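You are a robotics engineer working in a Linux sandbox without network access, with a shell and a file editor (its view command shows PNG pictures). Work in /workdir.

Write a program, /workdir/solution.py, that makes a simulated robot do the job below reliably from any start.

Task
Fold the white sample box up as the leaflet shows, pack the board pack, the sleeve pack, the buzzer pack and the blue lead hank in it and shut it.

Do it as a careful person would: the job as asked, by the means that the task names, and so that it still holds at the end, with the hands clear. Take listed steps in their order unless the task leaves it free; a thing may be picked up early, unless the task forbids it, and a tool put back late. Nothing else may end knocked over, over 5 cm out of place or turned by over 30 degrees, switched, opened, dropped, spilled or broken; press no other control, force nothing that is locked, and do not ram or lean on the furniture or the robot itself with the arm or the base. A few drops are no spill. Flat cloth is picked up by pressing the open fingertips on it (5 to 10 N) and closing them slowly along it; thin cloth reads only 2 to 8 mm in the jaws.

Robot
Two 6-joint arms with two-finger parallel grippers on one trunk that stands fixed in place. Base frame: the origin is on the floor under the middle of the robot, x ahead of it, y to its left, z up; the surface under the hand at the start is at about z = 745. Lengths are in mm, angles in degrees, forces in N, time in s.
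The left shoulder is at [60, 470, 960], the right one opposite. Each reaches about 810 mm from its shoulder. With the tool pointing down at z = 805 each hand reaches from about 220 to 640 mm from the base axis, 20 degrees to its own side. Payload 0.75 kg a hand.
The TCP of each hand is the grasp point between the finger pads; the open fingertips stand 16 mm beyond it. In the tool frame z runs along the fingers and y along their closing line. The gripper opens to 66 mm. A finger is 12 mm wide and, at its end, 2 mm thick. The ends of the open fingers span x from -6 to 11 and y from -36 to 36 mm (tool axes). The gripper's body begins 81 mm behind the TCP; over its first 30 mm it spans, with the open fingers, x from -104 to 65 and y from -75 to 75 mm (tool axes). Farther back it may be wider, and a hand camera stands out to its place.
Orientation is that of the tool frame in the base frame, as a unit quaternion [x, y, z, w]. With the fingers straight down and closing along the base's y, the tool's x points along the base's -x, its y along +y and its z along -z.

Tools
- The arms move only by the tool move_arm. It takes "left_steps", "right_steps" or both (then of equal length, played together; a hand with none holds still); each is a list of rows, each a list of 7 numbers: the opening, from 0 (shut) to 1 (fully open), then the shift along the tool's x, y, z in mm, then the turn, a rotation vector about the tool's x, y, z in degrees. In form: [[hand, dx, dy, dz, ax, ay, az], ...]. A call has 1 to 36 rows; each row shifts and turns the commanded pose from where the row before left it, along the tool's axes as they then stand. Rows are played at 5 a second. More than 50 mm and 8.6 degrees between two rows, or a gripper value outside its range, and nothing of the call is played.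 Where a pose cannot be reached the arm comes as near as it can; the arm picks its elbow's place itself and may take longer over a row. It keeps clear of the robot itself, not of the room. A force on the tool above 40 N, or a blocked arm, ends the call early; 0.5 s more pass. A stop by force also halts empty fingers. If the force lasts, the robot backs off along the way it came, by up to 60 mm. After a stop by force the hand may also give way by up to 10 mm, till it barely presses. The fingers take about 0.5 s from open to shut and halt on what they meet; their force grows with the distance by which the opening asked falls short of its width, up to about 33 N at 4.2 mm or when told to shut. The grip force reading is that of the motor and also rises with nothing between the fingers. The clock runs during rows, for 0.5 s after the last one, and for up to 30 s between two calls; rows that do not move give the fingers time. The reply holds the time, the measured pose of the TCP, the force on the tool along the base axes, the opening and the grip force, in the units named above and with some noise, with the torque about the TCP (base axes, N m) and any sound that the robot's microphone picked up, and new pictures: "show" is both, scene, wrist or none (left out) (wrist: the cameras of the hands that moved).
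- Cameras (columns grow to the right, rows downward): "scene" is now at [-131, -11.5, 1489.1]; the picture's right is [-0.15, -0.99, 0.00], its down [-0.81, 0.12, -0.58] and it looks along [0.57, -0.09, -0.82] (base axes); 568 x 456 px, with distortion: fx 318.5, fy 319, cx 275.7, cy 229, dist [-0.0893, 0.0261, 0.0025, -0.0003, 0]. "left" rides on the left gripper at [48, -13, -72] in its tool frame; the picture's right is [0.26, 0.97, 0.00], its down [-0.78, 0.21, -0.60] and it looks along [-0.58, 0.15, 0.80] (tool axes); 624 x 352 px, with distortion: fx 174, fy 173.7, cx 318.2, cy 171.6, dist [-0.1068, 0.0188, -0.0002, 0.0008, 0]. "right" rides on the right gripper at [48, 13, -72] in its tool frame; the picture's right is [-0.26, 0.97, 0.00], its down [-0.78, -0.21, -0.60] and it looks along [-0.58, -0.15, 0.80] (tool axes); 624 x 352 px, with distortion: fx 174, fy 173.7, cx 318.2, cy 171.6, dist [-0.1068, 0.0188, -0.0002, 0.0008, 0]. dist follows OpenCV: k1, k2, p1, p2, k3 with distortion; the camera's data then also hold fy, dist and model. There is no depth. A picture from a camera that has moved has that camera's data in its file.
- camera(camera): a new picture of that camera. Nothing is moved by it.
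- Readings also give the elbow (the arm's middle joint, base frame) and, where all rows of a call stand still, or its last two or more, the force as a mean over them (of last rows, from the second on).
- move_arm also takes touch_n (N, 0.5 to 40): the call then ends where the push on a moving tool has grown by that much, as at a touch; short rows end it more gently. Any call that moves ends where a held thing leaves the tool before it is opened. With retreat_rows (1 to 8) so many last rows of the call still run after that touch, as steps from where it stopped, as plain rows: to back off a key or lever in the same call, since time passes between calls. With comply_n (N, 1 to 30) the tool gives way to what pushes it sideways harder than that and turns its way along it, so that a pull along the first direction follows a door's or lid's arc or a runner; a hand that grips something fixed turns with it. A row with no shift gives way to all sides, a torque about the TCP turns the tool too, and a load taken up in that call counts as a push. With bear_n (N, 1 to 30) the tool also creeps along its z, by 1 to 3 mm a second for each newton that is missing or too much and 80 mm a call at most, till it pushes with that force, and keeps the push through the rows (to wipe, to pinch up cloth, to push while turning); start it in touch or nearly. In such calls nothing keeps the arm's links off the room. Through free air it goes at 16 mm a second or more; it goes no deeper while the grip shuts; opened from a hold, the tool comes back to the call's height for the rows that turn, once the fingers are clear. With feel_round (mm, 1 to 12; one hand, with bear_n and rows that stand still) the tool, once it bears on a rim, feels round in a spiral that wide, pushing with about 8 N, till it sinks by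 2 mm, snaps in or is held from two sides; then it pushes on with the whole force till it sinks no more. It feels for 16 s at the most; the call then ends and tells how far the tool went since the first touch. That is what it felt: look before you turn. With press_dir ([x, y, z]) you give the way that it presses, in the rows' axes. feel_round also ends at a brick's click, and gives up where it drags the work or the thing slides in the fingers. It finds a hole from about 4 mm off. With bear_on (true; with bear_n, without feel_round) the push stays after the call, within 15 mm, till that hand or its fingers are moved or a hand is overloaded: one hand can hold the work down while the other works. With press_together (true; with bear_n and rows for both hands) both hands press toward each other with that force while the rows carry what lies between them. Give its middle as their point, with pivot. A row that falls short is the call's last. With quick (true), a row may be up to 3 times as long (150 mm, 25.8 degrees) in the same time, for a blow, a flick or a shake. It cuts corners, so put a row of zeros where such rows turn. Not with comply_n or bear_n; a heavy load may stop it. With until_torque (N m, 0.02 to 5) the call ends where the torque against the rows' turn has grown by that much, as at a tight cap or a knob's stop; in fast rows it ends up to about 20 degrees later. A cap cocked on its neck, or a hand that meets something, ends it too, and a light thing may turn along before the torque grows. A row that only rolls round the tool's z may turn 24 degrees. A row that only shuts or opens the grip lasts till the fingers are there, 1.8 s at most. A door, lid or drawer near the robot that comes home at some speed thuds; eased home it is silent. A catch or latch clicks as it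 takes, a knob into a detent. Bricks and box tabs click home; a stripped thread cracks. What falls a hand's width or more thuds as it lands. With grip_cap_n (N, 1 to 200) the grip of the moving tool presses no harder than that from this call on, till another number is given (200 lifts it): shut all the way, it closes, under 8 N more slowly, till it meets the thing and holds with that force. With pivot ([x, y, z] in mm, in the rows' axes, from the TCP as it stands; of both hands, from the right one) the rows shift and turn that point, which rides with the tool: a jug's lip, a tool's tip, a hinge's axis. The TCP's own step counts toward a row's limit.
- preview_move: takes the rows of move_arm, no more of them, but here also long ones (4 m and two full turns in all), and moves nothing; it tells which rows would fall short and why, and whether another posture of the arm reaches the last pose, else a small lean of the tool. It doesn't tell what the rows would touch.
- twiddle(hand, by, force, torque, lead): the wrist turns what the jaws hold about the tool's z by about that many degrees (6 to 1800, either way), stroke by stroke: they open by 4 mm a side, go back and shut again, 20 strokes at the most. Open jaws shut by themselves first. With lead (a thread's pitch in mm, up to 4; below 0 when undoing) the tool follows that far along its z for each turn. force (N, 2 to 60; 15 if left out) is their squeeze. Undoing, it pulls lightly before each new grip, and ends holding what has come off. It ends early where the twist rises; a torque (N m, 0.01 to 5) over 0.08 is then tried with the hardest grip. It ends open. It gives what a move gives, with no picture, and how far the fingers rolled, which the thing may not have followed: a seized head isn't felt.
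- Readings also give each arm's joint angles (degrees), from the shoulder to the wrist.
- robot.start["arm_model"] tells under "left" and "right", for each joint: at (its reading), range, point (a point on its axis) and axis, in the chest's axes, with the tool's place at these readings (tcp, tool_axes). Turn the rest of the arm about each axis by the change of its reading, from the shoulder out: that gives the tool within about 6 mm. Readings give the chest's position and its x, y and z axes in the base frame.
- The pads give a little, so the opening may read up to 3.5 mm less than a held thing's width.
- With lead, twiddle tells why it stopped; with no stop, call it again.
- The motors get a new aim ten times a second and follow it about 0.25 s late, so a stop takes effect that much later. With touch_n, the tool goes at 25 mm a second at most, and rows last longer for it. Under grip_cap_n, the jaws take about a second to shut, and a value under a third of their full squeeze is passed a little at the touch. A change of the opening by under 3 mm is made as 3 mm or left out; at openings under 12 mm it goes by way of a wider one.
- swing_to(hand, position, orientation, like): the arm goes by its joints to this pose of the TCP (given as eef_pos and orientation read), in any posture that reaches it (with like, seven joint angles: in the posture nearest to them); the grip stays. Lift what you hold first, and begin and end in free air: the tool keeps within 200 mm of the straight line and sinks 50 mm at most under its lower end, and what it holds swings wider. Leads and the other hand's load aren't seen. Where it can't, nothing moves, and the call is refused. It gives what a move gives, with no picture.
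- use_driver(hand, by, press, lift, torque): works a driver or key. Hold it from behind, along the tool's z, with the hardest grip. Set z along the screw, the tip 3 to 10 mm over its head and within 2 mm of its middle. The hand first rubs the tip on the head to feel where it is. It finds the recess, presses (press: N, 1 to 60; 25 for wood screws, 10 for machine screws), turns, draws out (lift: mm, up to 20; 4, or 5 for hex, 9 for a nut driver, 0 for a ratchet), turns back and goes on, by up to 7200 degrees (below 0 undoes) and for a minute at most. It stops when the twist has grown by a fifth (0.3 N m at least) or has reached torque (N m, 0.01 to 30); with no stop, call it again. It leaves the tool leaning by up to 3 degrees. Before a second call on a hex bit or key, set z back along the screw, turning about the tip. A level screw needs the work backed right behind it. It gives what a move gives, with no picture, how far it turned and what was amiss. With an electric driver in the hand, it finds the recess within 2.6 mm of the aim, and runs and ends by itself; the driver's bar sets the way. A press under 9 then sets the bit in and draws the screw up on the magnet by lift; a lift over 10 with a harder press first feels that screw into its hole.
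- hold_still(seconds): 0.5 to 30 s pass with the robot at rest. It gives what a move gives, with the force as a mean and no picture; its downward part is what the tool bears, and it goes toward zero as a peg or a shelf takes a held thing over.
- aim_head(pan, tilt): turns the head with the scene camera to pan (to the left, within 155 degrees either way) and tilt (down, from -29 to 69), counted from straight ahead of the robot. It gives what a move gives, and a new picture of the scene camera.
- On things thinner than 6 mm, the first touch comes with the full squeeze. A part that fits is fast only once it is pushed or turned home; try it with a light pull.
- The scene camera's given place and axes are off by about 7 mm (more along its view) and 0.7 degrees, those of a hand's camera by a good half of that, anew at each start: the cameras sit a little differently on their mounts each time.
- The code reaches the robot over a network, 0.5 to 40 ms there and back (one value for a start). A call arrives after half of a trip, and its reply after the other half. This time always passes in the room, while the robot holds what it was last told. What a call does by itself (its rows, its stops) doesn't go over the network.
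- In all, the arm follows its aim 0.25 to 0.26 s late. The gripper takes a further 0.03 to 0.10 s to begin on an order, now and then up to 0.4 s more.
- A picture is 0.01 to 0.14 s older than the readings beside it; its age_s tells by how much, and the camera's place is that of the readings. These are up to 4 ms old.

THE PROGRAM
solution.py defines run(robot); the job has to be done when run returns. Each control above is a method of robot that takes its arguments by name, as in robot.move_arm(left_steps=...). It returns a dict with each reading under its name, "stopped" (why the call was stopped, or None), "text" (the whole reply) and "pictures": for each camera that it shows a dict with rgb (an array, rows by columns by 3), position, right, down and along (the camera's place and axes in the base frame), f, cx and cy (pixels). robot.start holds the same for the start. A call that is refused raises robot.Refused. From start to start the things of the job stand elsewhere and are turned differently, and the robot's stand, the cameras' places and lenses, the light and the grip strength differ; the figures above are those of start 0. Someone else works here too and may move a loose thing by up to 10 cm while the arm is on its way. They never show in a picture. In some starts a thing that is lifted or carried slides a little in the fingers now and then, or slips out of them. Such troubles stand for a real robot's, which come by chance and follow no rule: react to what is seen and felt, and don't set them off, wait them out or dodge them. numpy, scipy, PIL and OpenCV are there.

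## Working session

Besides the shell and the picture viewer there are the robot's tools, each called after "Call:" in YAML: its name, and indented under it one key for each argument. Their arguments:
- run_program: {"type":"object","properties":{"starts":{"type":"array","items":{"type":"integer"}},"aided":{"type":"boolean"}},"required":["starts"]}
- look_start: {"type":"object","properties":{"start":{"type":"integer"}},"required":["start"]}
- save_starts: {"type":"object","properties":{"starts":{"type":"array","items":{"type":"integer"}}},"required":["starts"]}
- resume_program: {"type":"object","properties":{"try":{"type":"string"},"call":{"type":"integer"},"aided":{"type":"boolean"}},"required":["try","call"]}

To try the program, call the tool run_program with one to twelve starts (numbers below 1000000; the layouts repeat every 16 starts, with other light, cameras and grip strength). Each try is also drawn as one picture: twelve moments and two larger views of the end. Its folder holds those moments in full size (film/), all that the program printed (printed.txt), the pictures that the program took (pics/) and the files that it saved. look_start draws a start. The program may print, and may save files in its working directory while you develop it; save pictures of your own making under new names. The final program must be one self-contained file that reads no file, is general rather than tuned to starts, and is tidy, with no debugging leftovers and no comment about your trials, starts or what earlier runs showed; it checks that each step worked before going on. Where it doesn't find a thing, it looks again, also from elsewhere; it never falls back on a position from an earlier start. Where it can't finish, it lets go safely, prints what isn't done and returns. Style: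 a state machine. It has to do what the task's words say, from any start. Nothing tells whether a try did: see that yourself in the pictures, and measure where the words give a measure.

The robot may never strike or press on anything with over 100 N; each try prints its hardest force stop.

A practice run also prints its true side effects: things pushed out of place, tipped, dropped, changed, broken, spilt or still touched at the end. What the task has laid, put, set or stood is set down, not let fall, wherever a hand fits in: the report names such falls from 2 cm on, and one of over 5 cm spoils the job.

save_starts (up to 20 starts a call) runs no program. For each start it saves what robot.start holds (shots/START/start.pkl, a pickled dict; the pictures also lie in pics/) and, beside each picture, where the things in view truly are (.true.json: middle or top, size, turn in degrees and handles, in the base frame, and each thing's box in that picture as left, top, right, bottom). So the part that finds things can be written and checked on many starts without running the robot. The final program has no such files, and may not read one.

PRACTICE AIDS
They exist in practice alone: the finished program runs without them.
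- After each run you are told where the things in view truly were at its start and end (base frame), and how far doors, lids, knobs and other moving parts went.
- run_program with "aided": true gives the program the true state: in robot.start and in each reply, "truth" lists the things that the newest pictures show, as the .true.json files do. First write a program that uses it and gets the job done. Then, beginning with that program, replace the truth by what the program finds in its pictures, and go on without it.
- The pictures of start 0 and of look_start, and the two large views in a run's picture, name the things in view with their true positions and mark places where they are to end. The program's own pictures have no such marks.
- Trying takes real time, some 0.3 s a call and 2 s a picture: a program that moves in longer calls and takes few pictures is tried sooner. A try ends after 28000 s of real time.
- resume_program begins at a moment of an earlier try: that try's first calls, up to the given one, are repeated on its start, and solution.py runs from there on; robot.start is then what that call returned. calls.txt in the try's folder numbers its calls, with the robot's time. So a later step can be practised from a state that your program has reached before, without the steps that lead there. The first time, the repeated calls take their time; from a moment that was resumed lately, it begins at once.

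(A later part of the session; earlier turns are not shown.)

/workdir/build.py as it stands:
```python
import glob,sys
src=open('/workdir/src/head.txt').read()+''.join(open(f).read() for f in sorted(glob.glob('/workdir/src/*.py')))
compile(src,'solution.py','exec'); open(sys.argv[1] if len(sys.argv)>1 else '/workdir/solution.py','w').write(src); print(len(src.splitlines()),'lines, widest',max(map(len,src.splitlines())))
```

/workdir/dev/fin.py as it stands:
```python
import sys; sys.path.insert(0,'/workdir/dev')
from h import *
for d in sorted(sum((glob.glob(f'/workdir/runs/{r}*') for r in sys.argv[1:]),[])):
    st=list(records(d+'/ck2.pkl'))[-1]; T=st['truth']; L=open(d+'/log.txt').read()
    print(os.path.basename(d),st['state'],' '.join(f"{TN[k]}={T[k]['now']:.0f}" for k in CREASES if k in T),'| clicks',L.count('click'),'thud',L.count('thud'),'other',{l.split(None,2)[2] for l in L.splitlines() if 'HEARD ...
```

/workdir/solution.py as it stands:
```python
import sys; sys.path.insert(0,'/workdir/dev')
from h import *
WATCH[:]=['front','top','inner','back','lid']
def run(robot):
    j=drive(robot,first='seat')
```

```bash
cd /workdir && grep -E "seat:|TROUBLE|HEARD|shut:.*SEE|inspect" runs/079*/log.txt | cut -c1-140; python3 dev/fin.py 079
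```

```text
[242] seat:1630 r [ -1.2 -25.7  79.1] lag [1.2 0.7 0.9] o 44.3 F 23 fw=90 top=77 in=102 bw=30 lid?=26
[243] seat:1630 SEE right (83, 0) [376.  -13.6  -0.6] err [ 2.6 -2.  -0.3] fw=90/90 top=79/77 in=101/102 bw=33/30 lid=24/26 flap=53/55 rbe=8
[244] seat:1632 r [  0.1 -70.1  66.5] lag [-0.1  0.1 -0.5] o 14.3 F 21 fw=90 top=77 in=102 bw=30 lid?=26
[245] seat:1634 r [ -0.7 -71.5  54.2] lag [ 0.7  1.5 -0.2] o 14.3 F 22 fw=90 top=81 in=98 bw=30 lid?=26
[247] seat:1637 r [  0.2 -71.4  65.9] lag [-0.2  1.4  0.1] o 14.3 F 8 fw=89 top=86 in=93 bw=29 lid?=26
[248] seat:1634 r [  0.3 -72.1  53.2] lag [-0.3  2.1  0.8] o 14.3 F 29 fw=90 top=89 in=90 bw=29 lid?=26
[250] seat:1637 r [  0.3 -70.8  67.3] lag [-0.3  0.8 -1.3] o 14.3 F 8 fw=89 top=89 in=90 bw=29 lid?=26
[251] seat:1640 r [  0.7 -70.1  90.1] lag [-0.7  0.1 -0.1] o 14.3 F 8 fw=89 top=89 in=90 bw=29 lid?=26
[302] shut:1720 SEE right (56, 2) [374.3 -18.2  -0.6] err [ 1.9 -4.8 -0.3] fw=90/89 top=89/89 in=90/90 bw=26/29 lid=28/26 flap=53/55 rbe=88/
[304] shut:1722 SEE scene (202, 4) [374.5 -17.8  -0.7] err [ 2.1 -4.4 -0.4] fw=90/89 top=89/89 in=90/90 bw=26/29 lid=29/26 flap=53/55 rbe=88
== inspect: call 316 t=799
[319] inspect:1751 SEE scene (209, 2) [373.6 -26.8  -1.5] err [ 0.3 -4.8 -0.4] fw=90/89 top=89/89 in=90/91 bw=84/88 lid=98/94 rbe=88/90 rfe=
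079_start165 finished fw=89 top=89 in=91 bw=88 lid=94 flap=85 rs=90 rbe=90 rfe=90 rw=88 ls=90 lbe=89 lfe=90 lw=88 | clicks 0 thud 0 other set()
```

```bash
cd /workdir && python3 build.py && wc -l solution.py && awk '{ if (length($0)>120) print FILENAME": "FNR" too wide" }' solution.py; python3 -m py_compile solution.py && grep -nE "open\(|truth|pickle|import " solution.py; python3 dev/dryrun.py 0,2 2>&1 | tail -3; cp solution.py dev/built_ctx12a.py; python3 -c "print([s%16 for s in (2000,31713,7042,90211,123444,5557,66662,480007,9000,77785,250010,818187)])"
```

```text
1800 lines, widest 120
1800 solution.py
6:import contextlib
7:import copy
8:from collections import Counter, namedtuple
10:import numpy as np
11:import cv2
12:from scipy.ndimage import map_coordinates
13:from scipy.spatial.transform import Rotation
   flap:1616 {'l mount-right wing': 6}
   flap:1616 {'l mount-right wing': 6}
   shut:1727 {'l rail-flap': 2, 'l cam-lid': 2, 'l rail-lid': 2, 'l mount-lid': 1, 'l body-lid': 1, 'l mount-right wing': 1, 'l body-flap': 1}
[0, 1, 2, 3, 4, 5, 6, 7, 8, 9, 10, 11]
```

Call:
run_program:
  starts: [2000,31713,7042,90211,123444,5557,66662,480007,9000,77785,250010,818187]
  aided: false

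```text
start 2000: the program ran to its end; ended at 844 s after 330 calls; force stops 0; side effects: none; picture: runs/080_start2000/film.png
truly, at the start (base frame, mm): white sample box middle [323.0, 157.0, 746.0], turned -15.0 degrees; board pack middle [537.0, -38.0, 755.0], turned 11.0 degrees; white sample box inside top [324.0, 158.0, 748.0], turned -15.0 degrees; sleeve pack middle [432.0, -53.0, 754.0], turned 56.0 degrees; buzzer pack middle [495.0, -153.0, 754.0], turned -14.0 degrees; blue lead hank middle [323.0, -251.0, 755.0], turned 108.0 degrees; white sample box front wall middle [295.0, 56.0, 746.0], turned to -0.0 degrees (shut 90.0, open 0.0); white sample box wall top middle [288.0, 28.0, 746.0], turned to -0.0 degrees (shut 90.0, open 0.0); white sample box left front ear middle [187.0, 85.0, 746.0], turned to -0.0 degrees (shut 90.0, open 0.0); white sample box inner wall middle [280.0, 1.0, 746.0], turned to -0.0 degrees (shut 90.0, open 0.0); white sample box left side middle [215.0, 187.0, 746.0], turned to -0.0 degrees (shut 90.0, open 0.0); white sample box right front ear middle [403.0, 26.0, 746.0], turned to -0.0 degrees (shut 90.0, open 0.0); white sample box right side middle [431.0, 127.0, 746.0], turned to 0.0 degrees (shut 90.0, open 0.0); white sample box back wall middle [351.0, 258.0, 746.0], turned to -0.0 degrees (shut 90.0, open 0.0); white sample box left back ear middle [243.0, 287.0, 746.0], turned to 0.0 degrees (shut 90.0, open 0.0); white sample box right back ear middle [459.0, 228.0, 746.0], turned to 0.0 degrees (shut 90.0, open 0.0)
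truly, at the end (base frame, mm): white sample box middle [374.0, -24.0, 746.0], turned -1.0 degrees; board pack middle [407.0, 7.0, 758.0], turned -1.0 degrees; white sample box inside top [374.0, -22.0, 748.0], turned -1.0 degrees; sleeve pack middle [338.0, 9.0, 757.0], turned -2.0 degrees; blue lead hank middle [344.0, -48.0, 758.0], turned 179.0 degrees; white sample box wall top middle [372.0, -100.0, 798.0], turned to 88.4 degrees (shut 90.0, open 0.0); white sample box left front ear middle [315.0, -98.0, 772.0], turned to 89.6 degrees (shut 90.0, open 0.0); white sample box front wall middle [372.0, -103.0, 772.0], turned to 89.4 degrees (shut 90.0, open 0.0); white sample box inner wall middle [372.0, -96.0, 773.0], turned to 90.8 degrees (shut 90.0, open 0.0); white sample box right front ear middle [430.0, -101.0, 772.0], turned to 89.6 degrees (shut 90.0, open 0.0); white sample box left back ear middle [318.0, 53.0, 772.0], turned to 89.5 degrees (shut 90.0, open 0.0); white sample box back wall middle [376.0, 56.0, 772.0], turned to 87.6 degrees (shut 90.0, open 0.0); leaflet middle [676.0, 252.0, 878.0], turned -100.0 degrees
truly, parts that move: white sample box front wall turns from 90 (shut) to 0 (open) degrees: -0 at the start, -2.5 to 90.2 on the way, 89.4 at the end; white sample box wall top turns from 90 (shut) to 0 (open) degrees: -0 at the start, -0.2 to 88.8 on the way, 88.4 at the end; white sample box left front ear turns from 90 (shut) to 0 (open) degrees: -0 at the start, -53 to 142.4 on the way, 89.6 at the end; white sample box inner wall turns from 90 (shut) to 0 (open) degrees: -0 at the start, -0 to 112.1 on the way, 90.8 at the end; white sample box left side turns from 90 (shut) to 0 (open) degrees: -0 at the start, -0 to 153 on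 the way, 89.7 at the end; white sample box right front ear turns from 90 (shut) to 0 (open) degrees: -0 at the start, -38.1 to 148.6 on the way, 89.6 at the end; white sample box right side turns from 90 (shut) to 0 (open) degrees: 0 at the start, 0 to 149.1 on the way, 89.9 at the end; white sample box back wall turns from 90 (shut) to 0 (open) degrees: -0 at the start, -1.2 to 90.5 on the way, 87.6 at the end

start 31713: the program ran to its end; ended at 862 s after 341 calls; force stops 0; side effects: none; picture: runs/080_start31713/film.png
truly, at the start (base frame, mm): white sample box middle [377.0, 215.0, 746.0], turned 32.0 degrees; board pack middle [427.0, -55.0, 755.0], turned -7.0 degrees; white sample box inside top [376.0, 216.0, 748.0], turned 32.0 degrees; sleeve pack middle [313.0, -139.0, 754.0], turned -118.0 degrees; buzzer pack middle [570.0, 3.0, 754.0], turned 9.0 degrees; blue lead hank middle [410.0, -147.0, 755.0], turned 127.0 degrees; white sample box front wall middle [432.0, 126.0, 746.0], turned to -0.0 degrees (shut 90.0, open 0.0); white sample box left side middle [282.0, 156.0, 746.0], turned to 0.0 degrees (shut 90.0, open 0.0); white sample box wall top middle [448.0, 101.0, 746.0], turned to -0.0 degrees (shut 90.0, open 0.0); white sample box left front ear middle [337.0, 67.0, 746.0], turned to -0.0 degrees (shut 90.0, open 0.0); white sample box back wall middle [322.0, 304.0, 746.0], turned to -0.0 degrees (shut 90.0, open 0.0); white sample box right side middle [473.0, 274.0, 746.0], turned to -0.0 degrees (shut 90.0, open 0.0); white sample box inner wall middle [463.0, 77.0, 746.0], turned to -0.0 degrees (shut 90.0, open 0.0); white sample box right front ear middle [528.0, 185.0, 746.0], turned to -0.0 degrees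 (shut 90.0, open 0.0); white sample box left back ear middle [227.0, 245.0, 746.0], turned to 0.0 degrees (shut 90.0, open 0.0); white sample box right back ear middle [418.0, 362.0, 746.0], turned to 0.0 degrees (shut 90.0, open 0.0)
truly, at the end (base frame, mm): white sample box middle [377.0, -21.0, 746.0], turned -1.0 degrees; board pack middle [414.0, 9.0, 758.0], turned -1.0 degrees; white sample box inside top [377.0, -19.0, 748.0], turned -1.0 degrees; sleeve pack middle [344.0, 13.0, 757.0], turned 179.0 degrees; buzzer pack middle [416.0, -46.0, 757.0], turned 0.0 degrees; blue lead hank middle [346.0, -44.0, 758.0], turned -179.0 degrees; white sample box wall top middle [377.0, -97.0, 797.0], turned to 90.7 degrees (shut 90.0, open 0.0); white sample box left front ear middle [319.0, -96.0, 772.0], turned to 89.6 degrees (shut 90.0, open 0.0); white sample box front wall middle [377.0, -100.0, 772.0], turned to 89.4 degrees (shut 90.0, open 0.0); white sample box inner wall middle [377.0, -93.0, 772.0], turned to 88.5 degrees (shut 90.0, open 0.0); white sample box left back ear middle [320.0, 56.0, 772.0], turned to 89.6 degrees (shut 90.0, open 0.0); white sample box back wall middle [378.0, 59.0, 772.0], turned to 89.5 degrees (shut 90.0, open 0.0)
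truly, parts that move: white sample box front wall turns from 90 (shut) to 0 (open) degrees: -0 at the start, -3.1 to 90 on the way, 89.4 at the end; white sample box left side turns from 90 (shut) to 0 (open) degrees: 0 at the start, 0 to 153.6 on the way, 89.5 at the end; white sample box wall top turns from 90 (shut) to 0 (open) degrees: -0 at the start, -0.2 to 91 on the way, 90.7 at the end; white sample box left front ear turns from 90 (shut) to 0 (open) degrees: -0 at the start, -55 to 142.3 on the way, 89.6 at the end; white sample box back wall turns from 90 (shut) to 0 (open) degrees: -0 at the start, -1 to 90.5 on the way, 89.5 at the end; white sample box right side turns from 90 (shut) to 0 (open) degrees: -0 at the start, -0 to 149.3 on the way, 89.7 at the end; white sample box inner wall turns from 90 (shut) to 0 (open) degrees: -0 at the start, -0 to 110 on the way, 88.5 at the end; white sample box right front ear turns from 90 (shut) to 0 (open) degrees: -0 at the start, -39.2 to 147.5 on the way, 89.6 at the end

start 7042: the program ran to its end; ended at 859 s after 342 calls; force stops 0; side effects: none; picture: runs/080_start7042/film.png
truly, at the start (base frame, mm): white sample box middle [463.0, 227.0, 746.0], turned 8.0 degrees; board pack middle [607.0, -44.0, 755.0], turned -72.0 degrees; white sample box inside top [463.0, 229.0, 748.0], turned 8.0 degrees; sleeve pack middle [318.0, -6.0, 754.0], turned -167.0 degrees; buzzer pack middle [394.0, -221.0, 754.0], turned 146.0 degrees; blue lead hank middle [426.0, -139.0, 755.0], turned -144.0 degrees; white sample box left side middle [352.0, 211.0, 746.0], turned to 0.0 degrees (shut 90.0, open 0.0); white sample box left front ear middle [366.0, 107.0, 746.0], turned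 to -0.0 degrees (shut 90.0, open 0.0); white sample box left back ear middle [338.0, 315.0, 746.0], turned to 0.0 degrees (shut 90.0, open 0.0); white sample box front wall middle [477.0, 123.0, 746.0], turned to -0.0 degrees (shut 90.0, open 0.0); white sample box back wall middle [448.0, 331.0, 746.0], turned to -0.0 degrees (shut 90.0, open 0.0); white sample box wall top middle [481.0, 94.0, 746.0], turned to -0.0 degrees (shut 90.0, open 0.0); white sample box inner wall middle [485.0, 66.0, 746.0], turned to -0.0 degrees (shut 90.0, open 0.0); white sample box right side middle [574.0, 242.0, 746.0], turned to 0.0 degrees (shut 90.0, open 0.0); white sample box left lid wing middle [334.0, 418.0, 746.0], turned to 0.0 degrees (shut 90.0, open 0.0); white sample box right front ear middle [588.0, 138.0, 746.0], turned to -0.0 degrees (shut 90.0, open 0.0)
truly, at the end (base frame, mm): white sample box middle [376.0, -24.0, 746.0], turned 0.0 degrees; board pack middle [410.0, 8.0, 758.0], turned -1.0 degrees; white sample box inside top [376.0, -22.0, 748.0], turned 0.0 degrees; sleeve pack middle [338.0, 8.0, 757.0], turned -178.0 degrees; buzzer pack middle [420.0, -47.0, 757.0], turned -180.0 degrees; blue lead hank middle [345.0, -51.0, 758.0], turned -179.0 degrees; white sample box wall top middle [376.0, -100.0, 797.0], turned to 91.7 degrees (shut 90.0, open 0.0); white sample box left front ear middle [319.0, -100.0, 772.0], turned to 89.6 degrees (shut 90.0, open 0.0); white sample box front wall middle [376.0, -103.0, 772.0], turned to 89.4 degrees (shut 90.0, open 0.0); white sample box inner wall middle [376.0, -96.0, 772.0], turned to 87.5 degrees (shut 90.0, open 0.0); white sample box lid flap middle [376.0, -92.0, 774.0], turned to 86.4 degrees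 (shut 90.0, open 0.0); white sample box left back ear middle [318.0, 52.0, 772.0], turned to 89.4 degrees (shut 90.0, open 0.0); white sample box back wall middle [376.0, 56.0, 772.0], turned to 87.5 degrees (shut 90.0, open 0.0)
truly, parts that move: white sample box left side turns from 90 (shut) to 0 (open) degrees: 0 at the start, 0 to 155.2 on the way, 89.8 at the end; white sample box left front ear turns from 90 (shut) to 0 (open) degrees: -0 at the start, -60 to 143.7 on the way, 89.6 at the end; white sample box left back ear turns from 90 (shut) to 0 (open) degrees: 0 at the start, -60 to 144.7 on the way, 89.4 at the end; white sample box front wall turns from 90 (shut) to 0 (open) degrees: -0 at the start, -1.2 to 90.5 on the way, 89.4 at the end; white sample box back wall turns from 90 (shut) to 0 (open) degrees: -0 at the start, -0.9 to 90.5 on the way, 87.5 at the end; white sample box wall top turns from 90 (shut) to 0 (open) degrees: -0 at the start, -0.2 to 92.3 on the way, 91.7 at the end; white sample box inner wall turns from 90 (shut) to 0 (open) degrees: -0 at the start, -0.1 to 111.5 on the way, 87.5 at the end; white sample box right side turns from 90 (shut) to 0 (open) degrees: 0 at the start, 0 to 152.7 on the way, 90 at the end

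start 90211: the program ran to its end; ended at 847 s after 331 calls; force stops 0; side effects: none; picture: runs/080_start90211/film.png
truly, at the start (base frame, mm): white sample box middle [496.0, 202.0, 746.0], turned -4.0 degrees; board pack middle [576.0, -38.0, 755.0], turned -151.0 degrees; white sample box inside top [496.0, 203.0, 748.0], turned -4.0 degrees; sleeve pack middle [391.0, -178.0, 754.0], turned 65.0 degrees; buzzer pack middle [554.0, -271.0, 754.0], turned 6.0 degrees; blue lead hank middle [474.0, -107.0, 755.0], turned 128.0 degrees; white sample box left front ear middle [377.0, 105.0, 746.0], turned to -0.0 degrees (shut 90.0, open 0.0); white sample box left side middle [384.0, 210.0, 746.0], turned to -0.0 degrees (shut 90.0, open 0.0); white sample box front wall middle [488.0, 97.0, 746.0], turned to -0.0 degrees (shut 90.0, open 0.0); white sample box wall top middle [486.0, 68.0, 746.0], turned to -0.0 degrees (shut 90.0, open 0.0); white sample box inner wall middle [484.0, 40.0, 746.0], turned to -0.0 degrees (shut 90.0, open 0.0); white sample box left back ear middle [392.0, 314.0, 746.0], turned to 0.0 degrees (shut 90.0, open 0.0); white sample box right front ear middle [600.0, 89.0, 746.0], turned to -0.0 degrees (shut 90.0, open 0.0); white sample box back wall middle [503.0, 306.0, 746.0], turned to -0.0 degrees (shut 90.0, open 0.0); white sample box right side middle [608.0, 194.0, 746.0], turned to -0.0 degrees (shut 90.0, open 0.0); white sample box left lid wing middle [409.0, 416.0, 746.0], turned to 0.0 degrees (shut 90.0, open 0.0)
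truly, at the end (base frame, mm): white sample box middle [401.0, -27.0, 746.0], turned -1.0 degrees; board pack middle [432.0, 9.0, 758.0], turned 179.0 degrees; white sample box inside top [401.0, -25.0, 748.0], turned -1.0 degrees; sleeve pack middle [363.0, 5.0, 757.0], turned -1.0 degrees; buzzer pack middle [443.0, -49.0, 757.0], turned -1.0 degrees; white sample box wall top middle [399.0, -103.0, 798.0], turned to 88.7 degrees (shut 90.0, open 0.0); white sample box left front ear middle [342.0, -102.0, 772.0], turned to 89.6 degrees (shut 90.0, open 0.0); white sample box front wall middle [399.0, -106.0, 772.0], turned to 89.4 degrees (shut 90.0, open 0.0); white sample box inner wall middle [399.0, -99.0, 773.0], turned to 90.5 degrees (shut 90.0, open 0.0); white sample box right front ear middle [457.0, -104.0, 772.0], turned to 89.6 degrees (shut 90.0, open 0.0); white sample box left back ear middle [344.0, 50.0, 772.0], turned to 89.5 degrees (shut 90.0, open 0.0); white sample box back wall middle [402.0, 53.0, 772.0], turned to 88.4 degrees (shut 90.0, open 0.0)
truly, parts that move: white sample box left front ear turns from 90 (shut) to 0 (open) degrees: -0 at the start, -50.8 to 141 on the way, 89.6 at the end; white sample box left side turns from 90 (shut) to 0 (open) degrees: -0 at the start, -0 to 152.4 on the way, 89.8 at the end; white sample box front wall turns from 90 (shut) to 0 (open) degrees: -0 at the start, -2.1 to 90.1 on the way, 89.4 at the end; white sample box wall top turns from 90 (shut) to 0 (open) degrees: -0 at the start, -0.2 to 88.9 on the way, 88.7 at the end; white sample box inner wall turns from 90 (shut) to 0 (open) degrees: -0 at the start, -0.1 to 110.7 on the way, 90.5 at the end; white sample box left back ear turns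 from 90 (shut) to 0 (open) degrees: 0 at the start, -50.8 to 144.1 on the way, 89.5 at the end; white sample box right front ear turns from 90 (shut) to 0 (open) degrees: -0 at the start, -30.1 to 148.2 on the way, 89.6 at the end; white sample box back wall turns from 90 (shut) to 0 (open) degrees: -0 at the start, -1 to 90.5 on the way, 88.4 at the end

start 123444: the program ran to its end; ended at 832 s after 322 calls; force stops 0; side effects: none; picture: runs/080_start123444/film.png
truly, at the start (base frame, mm): white sample box middle [375.0, 219.0, 746.0], turned 20.0 degrees; board pack middle [312.0, -40.0, 755.0], turned 61.0 degrees; white sample box inside top [375.0, 220.0, 748.0], turned 20.0 degrees; sleeve pack middle [549.0, -122.0, 754.0], turned 86.0 degrees; buzzer pack middle [477.0, -52.0, 754.0], turned -164.0 degrees; blue lead hank middle [338.0, -173.0, 755.0], turned -64.0 degrees; white sample box front wall middle [412.0, 121.0, 746.0], turned to -0.0 degrees (shut 90.0, open 0.0); white sample box right side middle [480.0, 258.0, 746.0], turned to -0.0 degrees (shut 90.0, open 0.0); white sample box wall top middle [422.0, 93.0, 746.0], turned to -0.0 degrees (shut 90.0, open 0.0); white sample box right front ear middle [517.0, 159.0, 746.0], turned to -0.0 degrees (shut 90.0, open 0.0); white sample box inner wall middle [432.0, 67.0, 746.0], turned to -0.0 degrees (shut 90.0, open 0.0); white sample box back wall middle [339.0, 317.0, 746.0], turned to -0.0 degrees (shut 90.0, open 0.0); white sample box left side middle [270.0, 180.0, 746.0], turned to 0.0 degrees (shut 90.0, open 0.0); white sample box left front ear middle [307.0, 81.0, 746.0], turned to -0.0 degrees (shut 90.0, open 0.0); white sample box right back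 ear middle [444.0, 356.0, 746.0], turned to 0.0 degrees (shut 90.0, open 0.0); white sample box left back ear middle [234.0, 277.0, 746.0], turned to 0.0 degrees (shut 90.0, open 0.0)
truly, at the end (base frame, mm): white sample box middle [372.0, -23.0, 746.0], turned -1.0 degrees; board pack middle [406.0, 10.0, 758.0], turned -1.0 degrees; white sample box inside top [372.0, -21.0, 748.0], turned -1.0 degrees; sleeve pack middle [334.0, 10.0, 757.0], turned -1.0 degrees; buzzer pack middle [413.0, -47.0, 757.0], turned 179.0 degrees; blue lead hank middle [338.0, -47.0, 758.0], turned 0.0 degrees; white sample box wall top middle [370.0, -99.0, 798.0], turned to 89.1 degrees (shut 90.0, open 0.0); white sample box left front ear middle [313.0, -98.0, 772.0], turned to 89.6 degrees (shut 90.0, open 0.0); white sample box front wall middle [370.0, -102.0, 772.0], turned to 89.4 degrees (shut 90.0, open 0.0); white sample box inner wall middle [370.0, -95.0, 772.0], turned to 90.1 degrees (shut 90.0, open 0.0); white sample box left back ear middle [315.0, 54.0, 772.0], turned to 89.6 degrees (shut 90.0, open 0.0); white sample box back wall middle [373.0, 57.0, 772.0], turned to 89.5 degrees (shut 90.0, open 0.0)
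truly, parts that move: white sample box front wall turns from 90 (shut) to 0 (open) degrees: -0 at the start, -1.2 to 90 on the way, 89.4 at the end; white sample box right side turns from 90 (shut) to 0 (open) degrees: -0 at the start, -0 to 153.8 on the way, 89.9 at the end; white sample box wall top turns from 90 (shut) to 0 (open) degrees: -0 at the start, -0.2 to 90.1 on the way, 89.1 at the end; white sample box right front ear turns from 90 (shut) to 0 (open) degrees: -0 at the start, -55 to 147.4 on the way, 89.6 at the end; white sample box inner wall turns from 90 (shut) to 0 (open) degrees: -0 at the start, -0 to 110.6 on the way, 90.1 at the end; white sample box back wall turns from 90 (shut) to 0 (open) degrees: -0 at the start, -0.6 to 90.5 on the way, 89.5 at the end; white sample box left side turns from 90 (shut) to 0 (open) degrees: 0 at the start, 0 to 152.2 on the way, 89.5 at the end; white sample box left front ear turns from 90 (shut) to 0 (open) degrees: -0 at the start, -43.9 to 141.5 on the way, 89.6 at the end

start 5557: the program ran to its end; ended at 795 s after 304 calls; force stops 0; side effects: none; picture: runs/080_start5557/film.png
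truly, at the start (base frame, mm): white sample box middle [328.0, 86.0, 746.0], turned 12.0 degrees; board pack middle [330.0, -187.0, 755.0], turned 115.0 degrees; white sample box inside top [327.0, 88.0, 748.0], turned 12.0 degrees; sleeve pack middle [494.0, -329.0, 754.0], turned 46.0 degrees; buzzer pack middle [497.0, -119.0, 754.0], turned -140.0 degrees; blue lead hank middle [318.0, -301.0, 755.0], turned -18.0 degrees; white sample box front wall middle [350.0, -16.0, 746.0], turned to -0.0 degrees (shut 90.0, open 0.0); white sample box wall top middle [356.0, -44.0, 746.0], turned to -0.0 degrees (shut 90.0, open 0.0); white sample box right side middle [438.0, 110.0, 746.0], turned to -0.0 degrees (shut 90.0, open 0.0); white sample box right front ear middle [459.0, 7.0, 746.0], turned to -0.0 degrees (shut 90.0, open 0.0); white sample box left side middle [218.0, 63.0, 746.0], turned to 0.0 degrees (shut 90.0, open 0.0); white sample box inner wall middle [362.0, -72.0, 746.0], turned to -0.0 degrees (shut 90.0, open 0.0); white sample box back wall middle [306.0, 189.0, 746.0], turned to -0.0 degrees (shut 90.0, open 0.0); white sample box left front ear middle [240.0, -40.0, 746.0], turned to -0.0 degrees (shut 90.0, open 0.0); small label carton middle [725.0, -290.0, 795.0], turned -89.0 degrees; white sample box right back ear middle [416.0, 212.0, 746.0], turned to 0.0 degrees (shut 90.0, open 0.0)
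truly, at the end (base frame, mm): white sample box middle [374.0, -23.0, 746.0], turned -1.0 degrees; board pack middle [407.0, 7.0, 758.0], turned 179.0 degrees; white sample box inside top [374.0, -21.0, 748.0], turned -1.0 degrees; sleeve pack middle [337.0, 10.0, 757.0], turned 0.0 degrees; buzzer pack middle [413.0, -47.0, 757.0], turned -179.0 degrees; blue lead hank middle [343.0, -48.0, 758.0], turned 0.0 degrees; white sample box wall top middle [373.0, -99.0, 798.0], turned to 89.4 degrees (shut 90.0, open 0.0); white sample box left front ear middle [316.0, -98.0, 772.0], turned to 89.6 degrees (shut 90.0, open 0.0); white sample box front wall middle [373.0, -102.0, 772.0], turned to 89.4 degrees (shut 90.0, open 0.0); white sample box inner wall middle [373.0, -95.0, 772.0], turned to 89.8 degrees (shut 90.0, open 0.0); white sample box left back ear middle [317.0, 54.0, 772.0], turned to 89.5 degrees (shut 90.0, open 0.0); white sample box back wall middle [375.0, 57.0, 772.0], turned to 87.8 degrees (shut 90.0, open 0.0)
truly, parts that move: white sample box front wall turns from 90 (shut) to 0 (open) degrees: -0 at the start, -2.1 to 90 on the way, 89.4 at the end; white sample box wall top turns from 90 (shut) to 0 (open) degrees: -0 at the start, -0.2 to 89.7 on the way, 89.4 at the end; white sample box right side turns from 90 (shut) to 0 (open) degrees: -0 at the start, -0 to 149.6 on the way, 89.7 at the end; white sample box right front ear turns from 90 (shut) to 0 (open) degrees: -0 at the start, -40.5 to 148 on the way, 89.6 at the end; white sample box left side turns from 90 (shut) to 0 (open) degrees: 0 at the start, 0 to 152.5 on the way, 89.7 at the end; white sample box inner wall turns from 90 (shut) to 0 (open) degrees: -0 at the start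, -0 to 110.7 on the way, 89.8 at the end; white sample box back wall turns from 90 (shut) to 0 (open) degrees: -0 at the start, -1.6 to 90.5 on the way, 87.8 at the end; white sample box left front ear turns from 90 (shut) to 0 (open) degrees: -0 at the start, -51.4 to 140.4 on the way, 89.6 at the end

start 66662: the program ran to its end; ended at 860 s after 336 calls; force stops 0; side effects: none; picture: runs/080_start66662/film.png
truly, at the start (base frame, mm): white sample box middle [463.0, 254.0, 746.0], turned 30.0 degrees; board pack middle [422.0, -187.0, 755.0], turned -51.0 degrees; white sample box inside top [462.0, 256.0, 748.0], turned 30.0 degrees; sleeve pack middle [350.0, -21.0, 754.0], turned 14.0 degrees; buzzer pack middle [475.0, -26.0, 754.0], turned -137.0 degrees; blue lead hank middle [601.0, -41.0, 755.0], turned -11.0 degrees; white sample box left side middle [366.0, 197.0, 746.0], turned to 0.0 degrees (shut 90.0, open 0.0); white sample box left back ear middle [313.0, 287.0, 746.0], turned to 0.0 degrees (shut 90.0, open 0.0); white sample box left front ear middle [419.0, 107.0, 746.0], turned to -0.0 degrees (shut 90.0, open 0.0); white sample box back wall middle [410.0, 344.0, 746.0], turned to -0.0 degrees (shut 90.0, open 0.0); white sample box front wall middle [516.0, 164.0, 746.0], turned to -0.0 degrees (shut 90.0, open 0.0); white sample box wall top middle [530.0, 139.0, 746.0], turned to -0.0 degrees (shut 90.0, open 0.0); white sample box left lid wing middle [270.0, 382.0, 746.0], turned to 0.0 degrees (shut 90.0, open 0.0); white sample box inner wall middle [545.0, 114.0, 746.0], turned to -0.0 degrees (shut 90.0, open 0.0); white sample box lid middle [360.0, 430.0, 746.0], turned to -0.0 degrees (shut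 90.0, open 0.0); white sample box right side middle [560.0, 311.0, 746.0], turned to -0.0 degrees (shut 90.0, open 0.0)
truly, at the end (base frame, mm): white sample box middle [374.0, -23.0, 746.0], turned 0.0 degrees; board pack middle [409.0, 8.0, 758.0], turned 2.0 degrees; white sample box inside top [374.0, -21.0, 748.0], turned 0.0 degrees; sleeve pack middle [338.0, 9.0, 757.0], turned 0.0 degrees; buzzer pack middle [413.0, -46.0, 757.0], turned -180.0 degrees; blue lead hank middle [343.0, -45.0, 758.0], turned 1.0 degrees; white sample box wall top middle [374.0, -99.0, 797.0], turned to 91.1 degrees (shut 90.0, open 0.0); white sample box left front ear middle [317.0, -99.0, 772.0], turned to 89.6 degrees (shut 90.0, open 0.0); white sample box front wall middle [374.0, -102.0, 772.0], turned to 89.4 degrees (shut 90.0, open 0.0); white sample box inner wall middle [374.0, -95.0, 772.0], turned to 88.1 degrees (shut 90.0, open 0.0); white sample box right front ear middle [431.0, -99.0, 772.0], turned to 89.6 degrees (shut 90.0, open 0.0); white sample box left back ear middle [316.0, 53.0, 772.0], turned to 89.5 degrees (shut 90.0, open 0.0); white sample box back wall middle [374.0, 58.0, 772.0], turned to 87.7 degrees (shut 90.0, open 0.0)
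truly, parts that move: white sample box left side turns from 90 (shut) to 0 (open) degrees: 0 at the start, 0 to 154.1 on the way, 89.8 at the end; white sample box left back ear turns from 90 (shut) to 0 (open) degrees: 0 at the start, -51.5 to 144.8 on the way, 89.5 at the end; white sample box left front ear turns from 90 (shut) to 0 (open) degrees: -0 at the start, -51.1 to 143.2 on the way, 89.6 at the end; white sample box back wall turns from 90 (shut) to 0 (open) degrees: -0 at the start, -0.8 to 90.5 on the way, 87.7 at the end; white sample box front wall turns from 90 (shut) to 0 (open) degrees: -0 at the start, -2.5 to 90 on the way, 89.4 at the end; white sample box wall top turns from 90 (shut) to 0 (open) degrees: -0 at the start, -0.2 to 91.2 on the way, 91.1 at the end; white sample box left lid wing turns from 90 (shut) to 0 (open) degrees: 0 at the start, 0 to 148 on the way, 88.2 at the end; white sample box inner wall turns from 90 (shut) to 0 (open) degrees: -0 at the start, -0 to 110.9 on the way, 88.1 at the end

start 480007: the program ran to its end; ended at 931 s after 375 calls; force stops 3, the hardest at 40 N; side effects: none; picture: runs/080_start480007/film.png
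truly, at the start (base frame, mm): white sample box middle [449.0, 90.0, 746.0], turned -29.0 degrees; board pack middle [575.0, -375.0, 755.0], turned 55.0 degrees; white sample box inside top [450.0, 92.0, 748.0], turned -29.0 degrees; sleeve pack middle [345.0, -306.0, 754.0], turned 106.0 degrees; buzzer pack middle [543.0, -116.0, 754.0], turned 150.0 degrees; blue lead hank middle [551.0, -270.0, 755.0], turned -45.0 degrees; white sample box left front ear middle [300.0, 54.0, 746.0], turned to -0.0 degrees (shut 90.0, open 0.0); white sample box front wall middle [398.0, -1.0, 746.0], turned to -0.0 degrees (shut 90.0, open 0.0); white sample box left side middle [351.0, 145.0, 746.0], turned to -0.0 degrees (shut 90.0, open 0.0); white sample box wall top middle [384.0, -26.0, 746.0], turned to -0.0 degrees (shut 90.0, open 0.0); white sample box inner wall middle [370.0, -51.0, 746.0], turned to -0.0 degrees (shut 90.0, open 0.0); white sample box left back ear middle [403.0, 236.0, 746.0], turned to 0.0 degrees (shut 90.0, open 0.0); white sample box right front ear middle [495.0, -56.0, 746.0], turned to -0.0 degrees (shut 90.0, open 0.0); white sample box back wall middle [501.0, 181.0, 746.0], turned to -0.0 degrees (shut 90.0, open 0.0); white sample box right side middle [547.0, 35.0, 746.0], turned to 0.0 degrees (shut 90.0, open 0.0); white sample box right back ear middle [598.0, 126.0, 746.0], turned to 0.0 degrees (shut 90.0, open 0.0)
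truly, at the end (base frame, mm): white sample box middle [377.0, -30.0, 746.0], turned -1.0 degrees; white sample box inside top [377.0, -28.0, 748.0], turned -1.0 degrees; sleeve pack middle [341.0, 2.0, 757.0], turned 178.0 degrees; buzzer pack middle [418.0, -57.0, 757.0], turned -179.0 degrees; white sample box wall top middle [375.0, -106.0, 797.0], turned to 91.1 degrees (shut 90.0, open 0.0); white sample box left front ear middle [318.0, -104.0, 772.0], turned to 89.6 degrees (shut 90.0, open 0.0); white sample box front wall middle [375.0, -109.0, 772.0], turned to 89.4 degrees (shut 90.0, open 0.0); white sample box inner wall middle [375.0, -102.0, 772.0], turned to 88.1 degrees (shut 90.0, open 0.0); white sample box left back ear middle [321.0, 47.0, 772.0], turned to 89.5 degrees (shut 90.0, open 0.0); white sample box back wall middle [379.0, 50.0, 772.0], turned to 88.4 degrees (shut 90.0, open 0.0)
truly, parts that move: white sample box left front ear turns from 90 (shut) to 0 (open) degrees: -0 at the start, -57.3 to 142.7 on the way, 89.6 at the end; white sample box front wall turns from 90 (shut) to 0 (open) degrees: -0 at the start, -2.6 to 90.5 on the way, 89.4 at the end; white sample box left side turns from 90 (shut) to 0 (open) degrees: -0 at the start, -0 to 154.3 on the way, 89.5 at the end; white sample box wall top turns from 90 (shut) to 0 (open) degrees: -0 at the start, -0.2 to 98 on the way, 91.1 at the end; white sample box inner wall turns from 90 (shut) to 0 (open) degrees: -0 at the start, -0.1 to 110.8 on the way, 88.1 at the end; white sample box left back ear turns from 90 (shut) to 0 (open) degrees: 0 at the start, -57.2 to 145.3 on the way, 89.5 at the end; white sample box right front ear turns from 90 (shut) to 0 (open)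 degrees: -0 at the start, -50.3 to 147.9 on the way, 88.3 at the end; white sample box back wall turns from 90 (shut) to 0 (open) degrees: -0 at the start, -1.2 to 90.5 on the way, 88.4 at the end
sides: a move ended early: stopped in row 5 (left hand): the force on the tool passed its limit at 40 N (the readings are from after the stop); the commanded pose is now the measured one
sides: a move ended early: stopped in row 4 (left hand): the force on the tool passed its limit at 40 N (the readings are from after the stop); the commanded pose is now the measured one
roll: a move ended early: stopped in row 3 (right hand): the force on the tool passed its limit at 40 N (the readings are from after the stop); the commanded pose is now the measured one
roll: the inner wall does not stay down

start 9000: the program ran to its end; ended at 1093 s after 423 calls; force stops 3, the hardest at 40 N; side effects: none; picture: runs/080_start9000/film.png
truly, at the start (base frame, mm): white sample box middle [457.0, 167.0, 746.0], turned -14.0 degrees; board pack middle [540.0, -96.0, 755.0], turned 174.0 degrees; white sample box inside top [458.0, 168.0, 748.0], turned -14.0 degrees; sleeve pack middle [389.0, -183.0, 754.0], turned -146.0 degrees; buzzer pack middle [385.0, -70.0, 754.0], turned 26.0 degrees; blue lead hank middle [543.0, -192.0, 755.0], turned 62.0 degrees; white sample box left front ear middle [323.0, 93.0, 746.0], turned to -0.0 degrees (shut 90.0, open 0.0); white sample box left side middle [348.0, 194.0, 746.0], turned to 0.0 degrees (shut 90.0, open 0.0); white sample box front wall middle [431.0, 65.0, 746.0], turned to -0.0 degrees (shut 90.0, open 0.0); white sample box wall top middle [424.0, 37.0, 746.0], turned to -0.0 degrees (shut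 90.0, open 0.0); white sample box inner wall middle [417.0, 10.0, 746.0], turned to -0.0 degrees (shut 90.0, open 0.0); white sample box left back ear middle [375.0, 295.0, 746.0], turned to 0.0 degrees (shut 90.0, open 0.0); white sample box back wall middle [483.0, 268.0, 746.0], turned to -0.0 degrees (shut 90.0, open 0.0); white sample box right front ear middle [540.0, 37.0, 746.0], turned to -0.0 degrees (shut 90.0, open 0.0); white sample box right side middle [566.0, 139.0, 746.0], turned to 0.0 degrees (shut 90.0, open 0.0); white sample box left lid wing middle [410.0, 393.0, 746.0], turned to 0.0 degrees (shut 90.0, open 0.0)
truly, at the end (base frame, mm): white sample box middle [396.0, -44.0, 746.0], turned 2.0 degrees; board pack middle [429.0, -18.0, 758.0], turned -179.0 degrees; white sample box inside top [396.0, -43.0, 748.0], turned 2.0 degrees; sleeve pack middle [355.0, -22.0, 757.0], turned 179.0 degrees; buzzer pack middle [434.0, -88.0, 757.0], turned -2.0 degrees; blue lead hank middle [360.0, -84.0, 758.0], turned 0.0 degrees; white sample box lid flap middle [393.0, 82.0, 940.0], turned to 72.2 degrees (shut 90.0, open 0.0); white sample box left front ear middle [341.0, -122.0, 772.0], turned to 89.6 degrees (shut 90.0, open 0.0); white sample box wall top middle [399.0, -120.0, 798.0], turned to 86.1 degrees (shut 90.0, open 0.0); white sample box lid middle [393.0, 84.0, 857.0], turned to 29.5 degrees (shut 90.0, open 0.0); white sample box front wall middle [399.0, -124.0, 772.0], turned to 89.4 degrees (shut 90.0, open 0.0); white sample box left lid wing middle [311.0, 63.0, 864.0], turned to 88.2 degrees (shut 90.0, open 0.0); white sample box inner wall middle [399.0, -116.0, 773.0], turned to 93.1 degrees (shut 90.0, open 0.0);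 white sample box right lid wing middle [480.0, 69.0, 864.0], turned to 76.9 degrees (shut 90.0, open 0.0); white sample box left side middle [310.0, -47.0, 772.0], turned to 89.3 degrees (shut 90.0, open 0.0); white sample box back wall middle [394.0, 52.0, 766.0], turned to 48.3 degrees (shut 90.0, open 0.0)
truly, parts that move: white sample box left front ear turns from 90 (shut) to 0 (open) degrees: -0 at the start, -57.2 to 142.1 on the way, 89.6 at the end; white sample box left side turns from 90 (shut) to 0 (open) degrees: 0 at the start, 0 to 154.3 on the way, 89.3 at the end; white sample box front wall turns from 90 (shut) to 0 (open) degrees: -0 at the start, -2.3 to 90.5 on the way, 89.4 at the end; white sample box wall top turns from 90 (shut) to 0 (open) degrees: -0 at the start, -0.2 to 91.2 on the way, 86.1 at the end; white sample box inner wall turns from 90 (shut) to 0 (open) degrees: -0 at the start, -0 to 110.1 on the way, 93.1 at the end; white sample box left back ear turns from 90 (shut) to 0 (open) degrees: 0 at the start, -57.2 to 143.3 on the way, 86.4 at the end; white sample box back wall turns from 90 (shut) to 0 (open) degrees: -0 at the start, -1.2 to 90.9 on the way, 48.3 at the end; white sample box right front ear turns from 90 (shut) to 0 (open) degrees: -0 at the start, -48.9 to 148 on the way, 89.6 at the end
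shut: a move ended early: stopped in row 22 (left hand): the force on the tool passed its limit at 40 N (the readings are from after the stop); the commanded pose is now the measured one
shut: a move ended early: stopped in row 22 (left hand): the force on the tool passed its limit at 40 N (the readings are from after the stop); the commanded pose is now the measured one
shut: a move ended early: stopped in row 22 (left hand): the force on the tool passed its limit at 40 N (the readings are from after the stop); the commanded pose is now the measured one
Not done: lid shut

start 77785: the program ran to its end; ended at 846 s after 335 calls; force stops 1, the hardest at 40 N; side effects: none; picture: runs/080_start77785/film.png
truly, at the start (base frame, mm): white sample box middle [397.0, 111.0, 746.0], turned 10.0 degrees; board pack middle [413.0, -224.0, 755.0], turned -66.0 degrees; white sample box inside top [397.0, 112.0, 748.0], turned 10.0 degrees; sleeve pack middle [294.0, -170.0, 754.0], turned -55.0 degrees; buzzer pack middle [607.0, -235.0, 754.0], turned 80.0 degrees; blue lead hank middle [438.0, -137.0, 755.0], turned 149.0 degrees; white sample box left side middle [287.0, 90.0, 746.0], turned to -0.0 degrees (shut 90.0, open 0.0); white sample box front wall middle [416.0, 8.0, 746.0], turned to -0.0 degrees (shut 90.0, open 0.0); white sample box left front ear middle [306.0, -13.0, 746.0], turned to -0.0 degrees (shut 90.0, open 0.0); white sample box wall top middle [421.0, -21.0, 746.0], turned to -0.0 degrees (shut 90.0, open 0.0); white sample box inner wall middle [426.0, -49.0, 746.0], turned to -0.0 degrees (shut 90.0, open 0.0); white sample box back wall middle [378.0, 214.0, 746.0], turned to -0.0 degrees (shut 90.0, open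 0.0); white sample box left back ear middle [268.0, 193.0, 746.0], turned to 0.0 degrees (shut 90.0, open 0.0); white sample box right side middle [507.0, 131.0, 746.0], turned to -0.0 degrees (shut 90.0, open 0.0); white sample box right front ear middle [526.0, 28.0, 746.0], turned to -0.0 degrees (shut 90.0, open 0.0); white sample box right back ear middle [488.0, 234.0, 746.0], turned to 0.0 degrees (shut 90.0, open 0.0)
truly, at the end (base frame, mm): white sample box middle [377.0, -24.0, 746.0], turned 0.0 degrees; white sample box inside top [377.0, -22.0, 748.0], turned 0.0 degrees; sleeve pack middle [342.0, 6.0, 757.0], turned 0.0 degrees; buzzer pack middle [418.0, -47.0, 757.0], turned 0.0 degrees; white sample box wall top middle [378.0, -100.0, 797.0], turned to 91.5 degrees (shut 90.0, open 0.0); white sample box left front ear middle [320.0, -100.0, 772.0], turned to 89.6 degrees (shut 90.0, open 0.0); white sample box front wall middle [378.0, -103.0, 772.0], turned to 89.4 degrees (shut 90.0, open 0.0); white sample box inner wall middle [378.0, -96.0, 772.0], turned to 87.7 degrees (shut 90.0, open 0.0); white sample box right front ear middle [435.0, -100.0, 772.0], turned to 89.6 degrees (shut 90.0, open 0.0); white sample box left back ear middle [319.0, 52.0, 772.0], turned to 89.6 degrees (shut 90.0, open 0.0); white sample box back wall middle [377.0, 55.0, 772.0], turned to 89.4 degrees (shut 90.0, open 0.0); white sample box right back ear middle [435.0, 52.0, 772.0], turned to 89.6 degrees (shut 90.0, open 0.0)
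truly, parts that move: white sample box left side turns from 90 (shut) to 0 (open) degrees: -0 at the start, -0 to 152.1 on the way, 89.4 at the end; white sample box front wall turns from 90 (shut) to 0 (open) degrees: -0 at the start, -2.8 to 90.6 on the way, 89.4 at the end; white sample box left front ear turns from 90 (shut) to 0 (open) degrees: -0 at the start, -43.8 to 143.2 on the way, 89.6 at the end; white sample box wall top turns from 90 (shut) to 0 (open) degrees: -0 at the start, -0.2 to 96.8 on the way, 91.5 at the end; white sample box inner wall turns from 90 (shut) to 0 (open) degrees: -0 at the start, -0 to 109.8 on the way, 87.7 at the end; white sample box back wall turns from 90 (shut) to 0 (open) degrees: -0 at the start, -0.8 to 90.5 on the way, 89.4 at the end; white sample box left back ear turns from 90 (shut) to 0 (open) degrees: 0 at the start, -44.2 to 144.3 on the way, 89.6 at the end; white sample box right side turns from 90 (shut) to 0 (open) degrees: -0 at the start, -0 to 154.1 on the way, 89.9 at the end
roll: a move ended early: stopped in row 4 (right hand): the force on the tool passed its limit at 40 N (the readings are from after the stop); the commanded pose is now the measured one

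start 250010: the program ran to its end; ended at 878 s after 351 calls; force stops 0; side effects: none; picture: runs/080_start250010/film.png
truly, at the start (base frame, mm): white sample box middle [417.0, 162.0, 746.0], turned 22.0 degrees; board pack middle [594.0, -79.0, 755.0], turned -6.0 degrees; white sample box inside top [417.0, 164.0, 748.0], turned 22.0 degrees; sleeve pack middle [418.0, -106.0, 754.0], turned -114.0 degrees; buzzer pack middle [575.0, -7.0, 754.0], turned 1.0 degrees; blue lead hank middle [501.0, -101.0, 755.0], turned -120.0 degrees; white sample box back wall middle [378.0, 259.0, 746.0], turned to -0.0 degrees (shut 90.0, open 0.0); white sample box right back ear middle [482.0, 301.0, 746.0], turned to 0.0 degrees (shut 90.0, open 0.0); white sample box right side middle [521.0, 204.0, 746.0], turned to -0.0 degrees (shut 90.0, open 0.0); white sample box lid middle [340.0, 352.0, 746.0], turned to -0.0 degrees (shut 90.0, open 0.0); white sample box right lid wing middle [433.0, 393.0, 746.0], turned to 0.0 degrees (shut 90.0, open 0.0); white sample box left front ear middle [353.0, 23.0, 746.0], turned to -0.0 degrees (shut 90.0, open 0.0); white sample box left back ear middle [274.0, 217.0, 746.0], turned to 0.0 degrees (shut 90.0, open 0.0); white sample box left side middle [313.0, 120.0, 746.0], turned to 0.0 degrees (shut 90.0, open 0.0); white sample box left lid wing middle [245.0, 316.0, 746.0], turned to 0.0 degrees (shut 90.0, open 0.0); white sample box front wall middle [457.0, 65.0, 746.0], turned to -0.0 degrees (shut 90.0, open 0.0)
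truly, at the end (base frame, mm): white sample box middle [369.0, -14.0, 746.0], turned 0.0 degrees; board pack middle [399.0, 18.0, 758.0], turned 1.0 degrees; white sample box inside top [369.0, -12.0, 748.0], turned 0.0 degrees; sleeve pack middle [330.0, 18.0, 757.0], turned -180.0 degrees; buzzer pack middle [411.0, -37.0, 757.0], turned 0.0 degrees; blue lead hank middle [336.0, -39.0, 758.0], turned -180.0 degrees; white sample box wall top middle [369.0, -90.0, 798.0], turned to 89.6 degrees (shut 90.0, open 0.0); white sample box left front ear middle [312.0, -90.0, 772.0], turned to 89.6 degrees (shut 90.0, open 0.0); white sample box front wall middle [369.0, -94.0, 772.0], turned to 89.4 degrees (shut 90.0, open 0.0); white sample box inner wall middle [369.0, -86.0, 772.0], turned to 89.6 degrees (shut 90.0, open 0.0); white sample box left back ear middle [311.0, 62.0, 772.0], turned to 89.4 degrees (shut 90.0, open 0.0); white sample box back wall middle [369.0, 66.0, 772.0], turned to 87.7 degrees (shut 90.0, open 0.0)
truly, parts that move: white sample box back wall turns from 90 (shut) to 0 (open) degrees: -0 at the start, -0.8 to 90.5 on the way, 87.7 at the end; white sample box right back ear turns from 90 (shut) to 0 (open) degrees: 0 at the start, -52.7 to 146.5 on the way, 89.4 at the end; white sample box right side turns from 90 (shut) to 0 (open) degrees: -0 at the start, -0 to 153 on the way, 89.5 at the end; white sample box lid turns from 90 (shut) to 0 (open) degrees: -0 at the start, -1.1 to 93.7 on the way, 93.7 at the end; white sample box right lid wing turns from 90 (shut) to 0 (open) degrees: 0 at the start, 0 to 147.2 on the way, 87.9 at the end; white sample box left front ear turns from 90 (shut) to 0 (open) degrees: -0 at the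 start, -54.9 to 143.1 on the way, 89.6 at the end; white sample box left back ear turns from 90 (shut) to 0 (open) degrees: 0 at the start, -55.3 to 144.6 on the way, 89.4 at the end; white sample box left side turns from 90 (shut) to 0 (open) degrees: 0 at the start, 0 to 155.2 on the way, 89.5 at the end

start 818187: the program ran to its end; ended at 840 s after 327 calls; force stops 1, the hardest at 40 N; side effects: none; picture: runs/080_start818187/film.png
truly, at the start (base frame, mm): white sample box middle [311.0, 161.0, 746.0], turned -6.0 degrees; board pack middle [300.0, -140.0, 755.0], turned -152.0 degrees; white sample box inside top [311.0, 163.0, 748.0], turned -6.0 degrees; sleeve pack middle [296.0, -253.0, 754.0], turned -88.0 degrees; buzzer pack middle [500.0, -18.0, 754.0], turned 178.0 degrees; blue lead hank middle [473.0, -139.0, 755.0], turned -177.0 degrees; white sample box right side middle [422.0, 149.0, 746.0], turned to -0.0 degrees (shut 90.0, open 0.0); white sample box right back ear middle [433.0, 253.0, 746.0], turned to 0.0 degrees (shut 90.0, open 0.0); white sample box back wall middle [322.0, 265.0, 746.0], turned to -0.0 degrees (shut 90.0, open 0.0); white sample box right front ear middle [411.0, 45.0, 746.0], turned to -0.0 degrees (shut 90.0, open 0.0); white sample box front wall middle [300.0, 57.0, 746.0], turned to -0.0 degrees (shut 90.0, open 0.0); white sample box wall top middle [297.0, 28.0, 746.0], turned to -0.0 degrees (shut 90.0, open 0.0); white sample box left side middle [199.0, 173.0, 746.0], turned to -0.0 degrees (shut 90.0, open 0.0); white sample box right lid wing middle [434.0, 357.0, 746.0], turned to 0.0 degrees (shut 90.0, open 0.0); white sample box lid middle [332.0, 364.0, 746.0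], turned to 0.0 degrees (shut 90.0, open 0.0); white sample box left back ear middle [211.0, 277.0, 746.0], turned to 0.0 degrees (shut 90.0, open 0.0)
truly, at the end (base frame, mm): white sample box middle [375.0, -28.0, 746.0], turned -2.0 degrees; board pack middle [410.0, 3.0, 758.0], turned 179.0 degrees; white sample box inside top [375.0, -26.0, 748.0], turned -2.0 degrees; sleeve pack middle [337.0, 1.0, 757.0], turned -3.0 degrees; buzzer pack middle [414.0, -58.0, 757.0], turned 178.0 degrees; blue lead hank middle [342.0, -54.0, 758.0], turned 179.0 degrees; white sample box wall top middle [373.0, -104.0, 798.0], turned to 88.5 degrees (shut 90.0, open 0.0); white sample box left front ear middle [316.0, -102.0, 772.0], turned to 89.6 degrees (shut 90.0, open 0.0); white sample box front wall middle [373.0, -107.0, 772.0], turned to 89.4 degrees (shut 90.0, open 0.0); white sample box inner wall middle [373.0, -100.0, 773.0], turned to 90.7 degrees (shut 90.0, open 0.0); white sample box left back ear middle [319.0, 50.0, 772.0], turned to 89.5 degrees (shut 90.0, open 0.0); white sample box back wall middle [377.0, 53.0, 772.0], turned to 87.7 degrees (shut 90.0, open 0.0)
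truly, parts that move: white sample box right side turns from 90 (shut) to 0 (open) degrees: -0 at the start, -0 to 151.1 on the way, 90 at the end; white sample box right back ear turns from 90 (shut) to 0 (open) degrees: 0 at the start, -46.2 to 147.5 on the way, 89.5 at the end; white sample box back wall turns from 90 (shut) to 0 (open) degrees: -0 at the start, -1.2 to 90.5 on the way, 87.7 at the end; white sample box right front ear turns from 90 (shut) to 0 (open) degrees: -0 at the start, -46.2 to 148.6 on the way, 89.6 at the end; white sample box front wall turns from 90 (shut) to 0 (open) degrees: -0 at the start, -2.7 to 90.5 on the way, 89.4 at the end; white sample box wall top turns from 90 (shut) to 0 (open) degrees: -0 at the start, -0.2 to 91.5 on the way, 88.5 at the end; white sample box left side turns from 90 (shut) to 0 (open) degrees: -0 at the start, -0 to 152.7 on the way, 90 at the end; white sample box right lid wing turns from 90 (shut) to 0 (open) degrees: 0 at the start, 0 to 147.6 on the way, 87.9 at the end
sides: a move ended early: stopped in row 15 (left hand): the force on the tool passed its limit at 40 N (the readings are from after the stop); the commanded pose is now the measured one
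```

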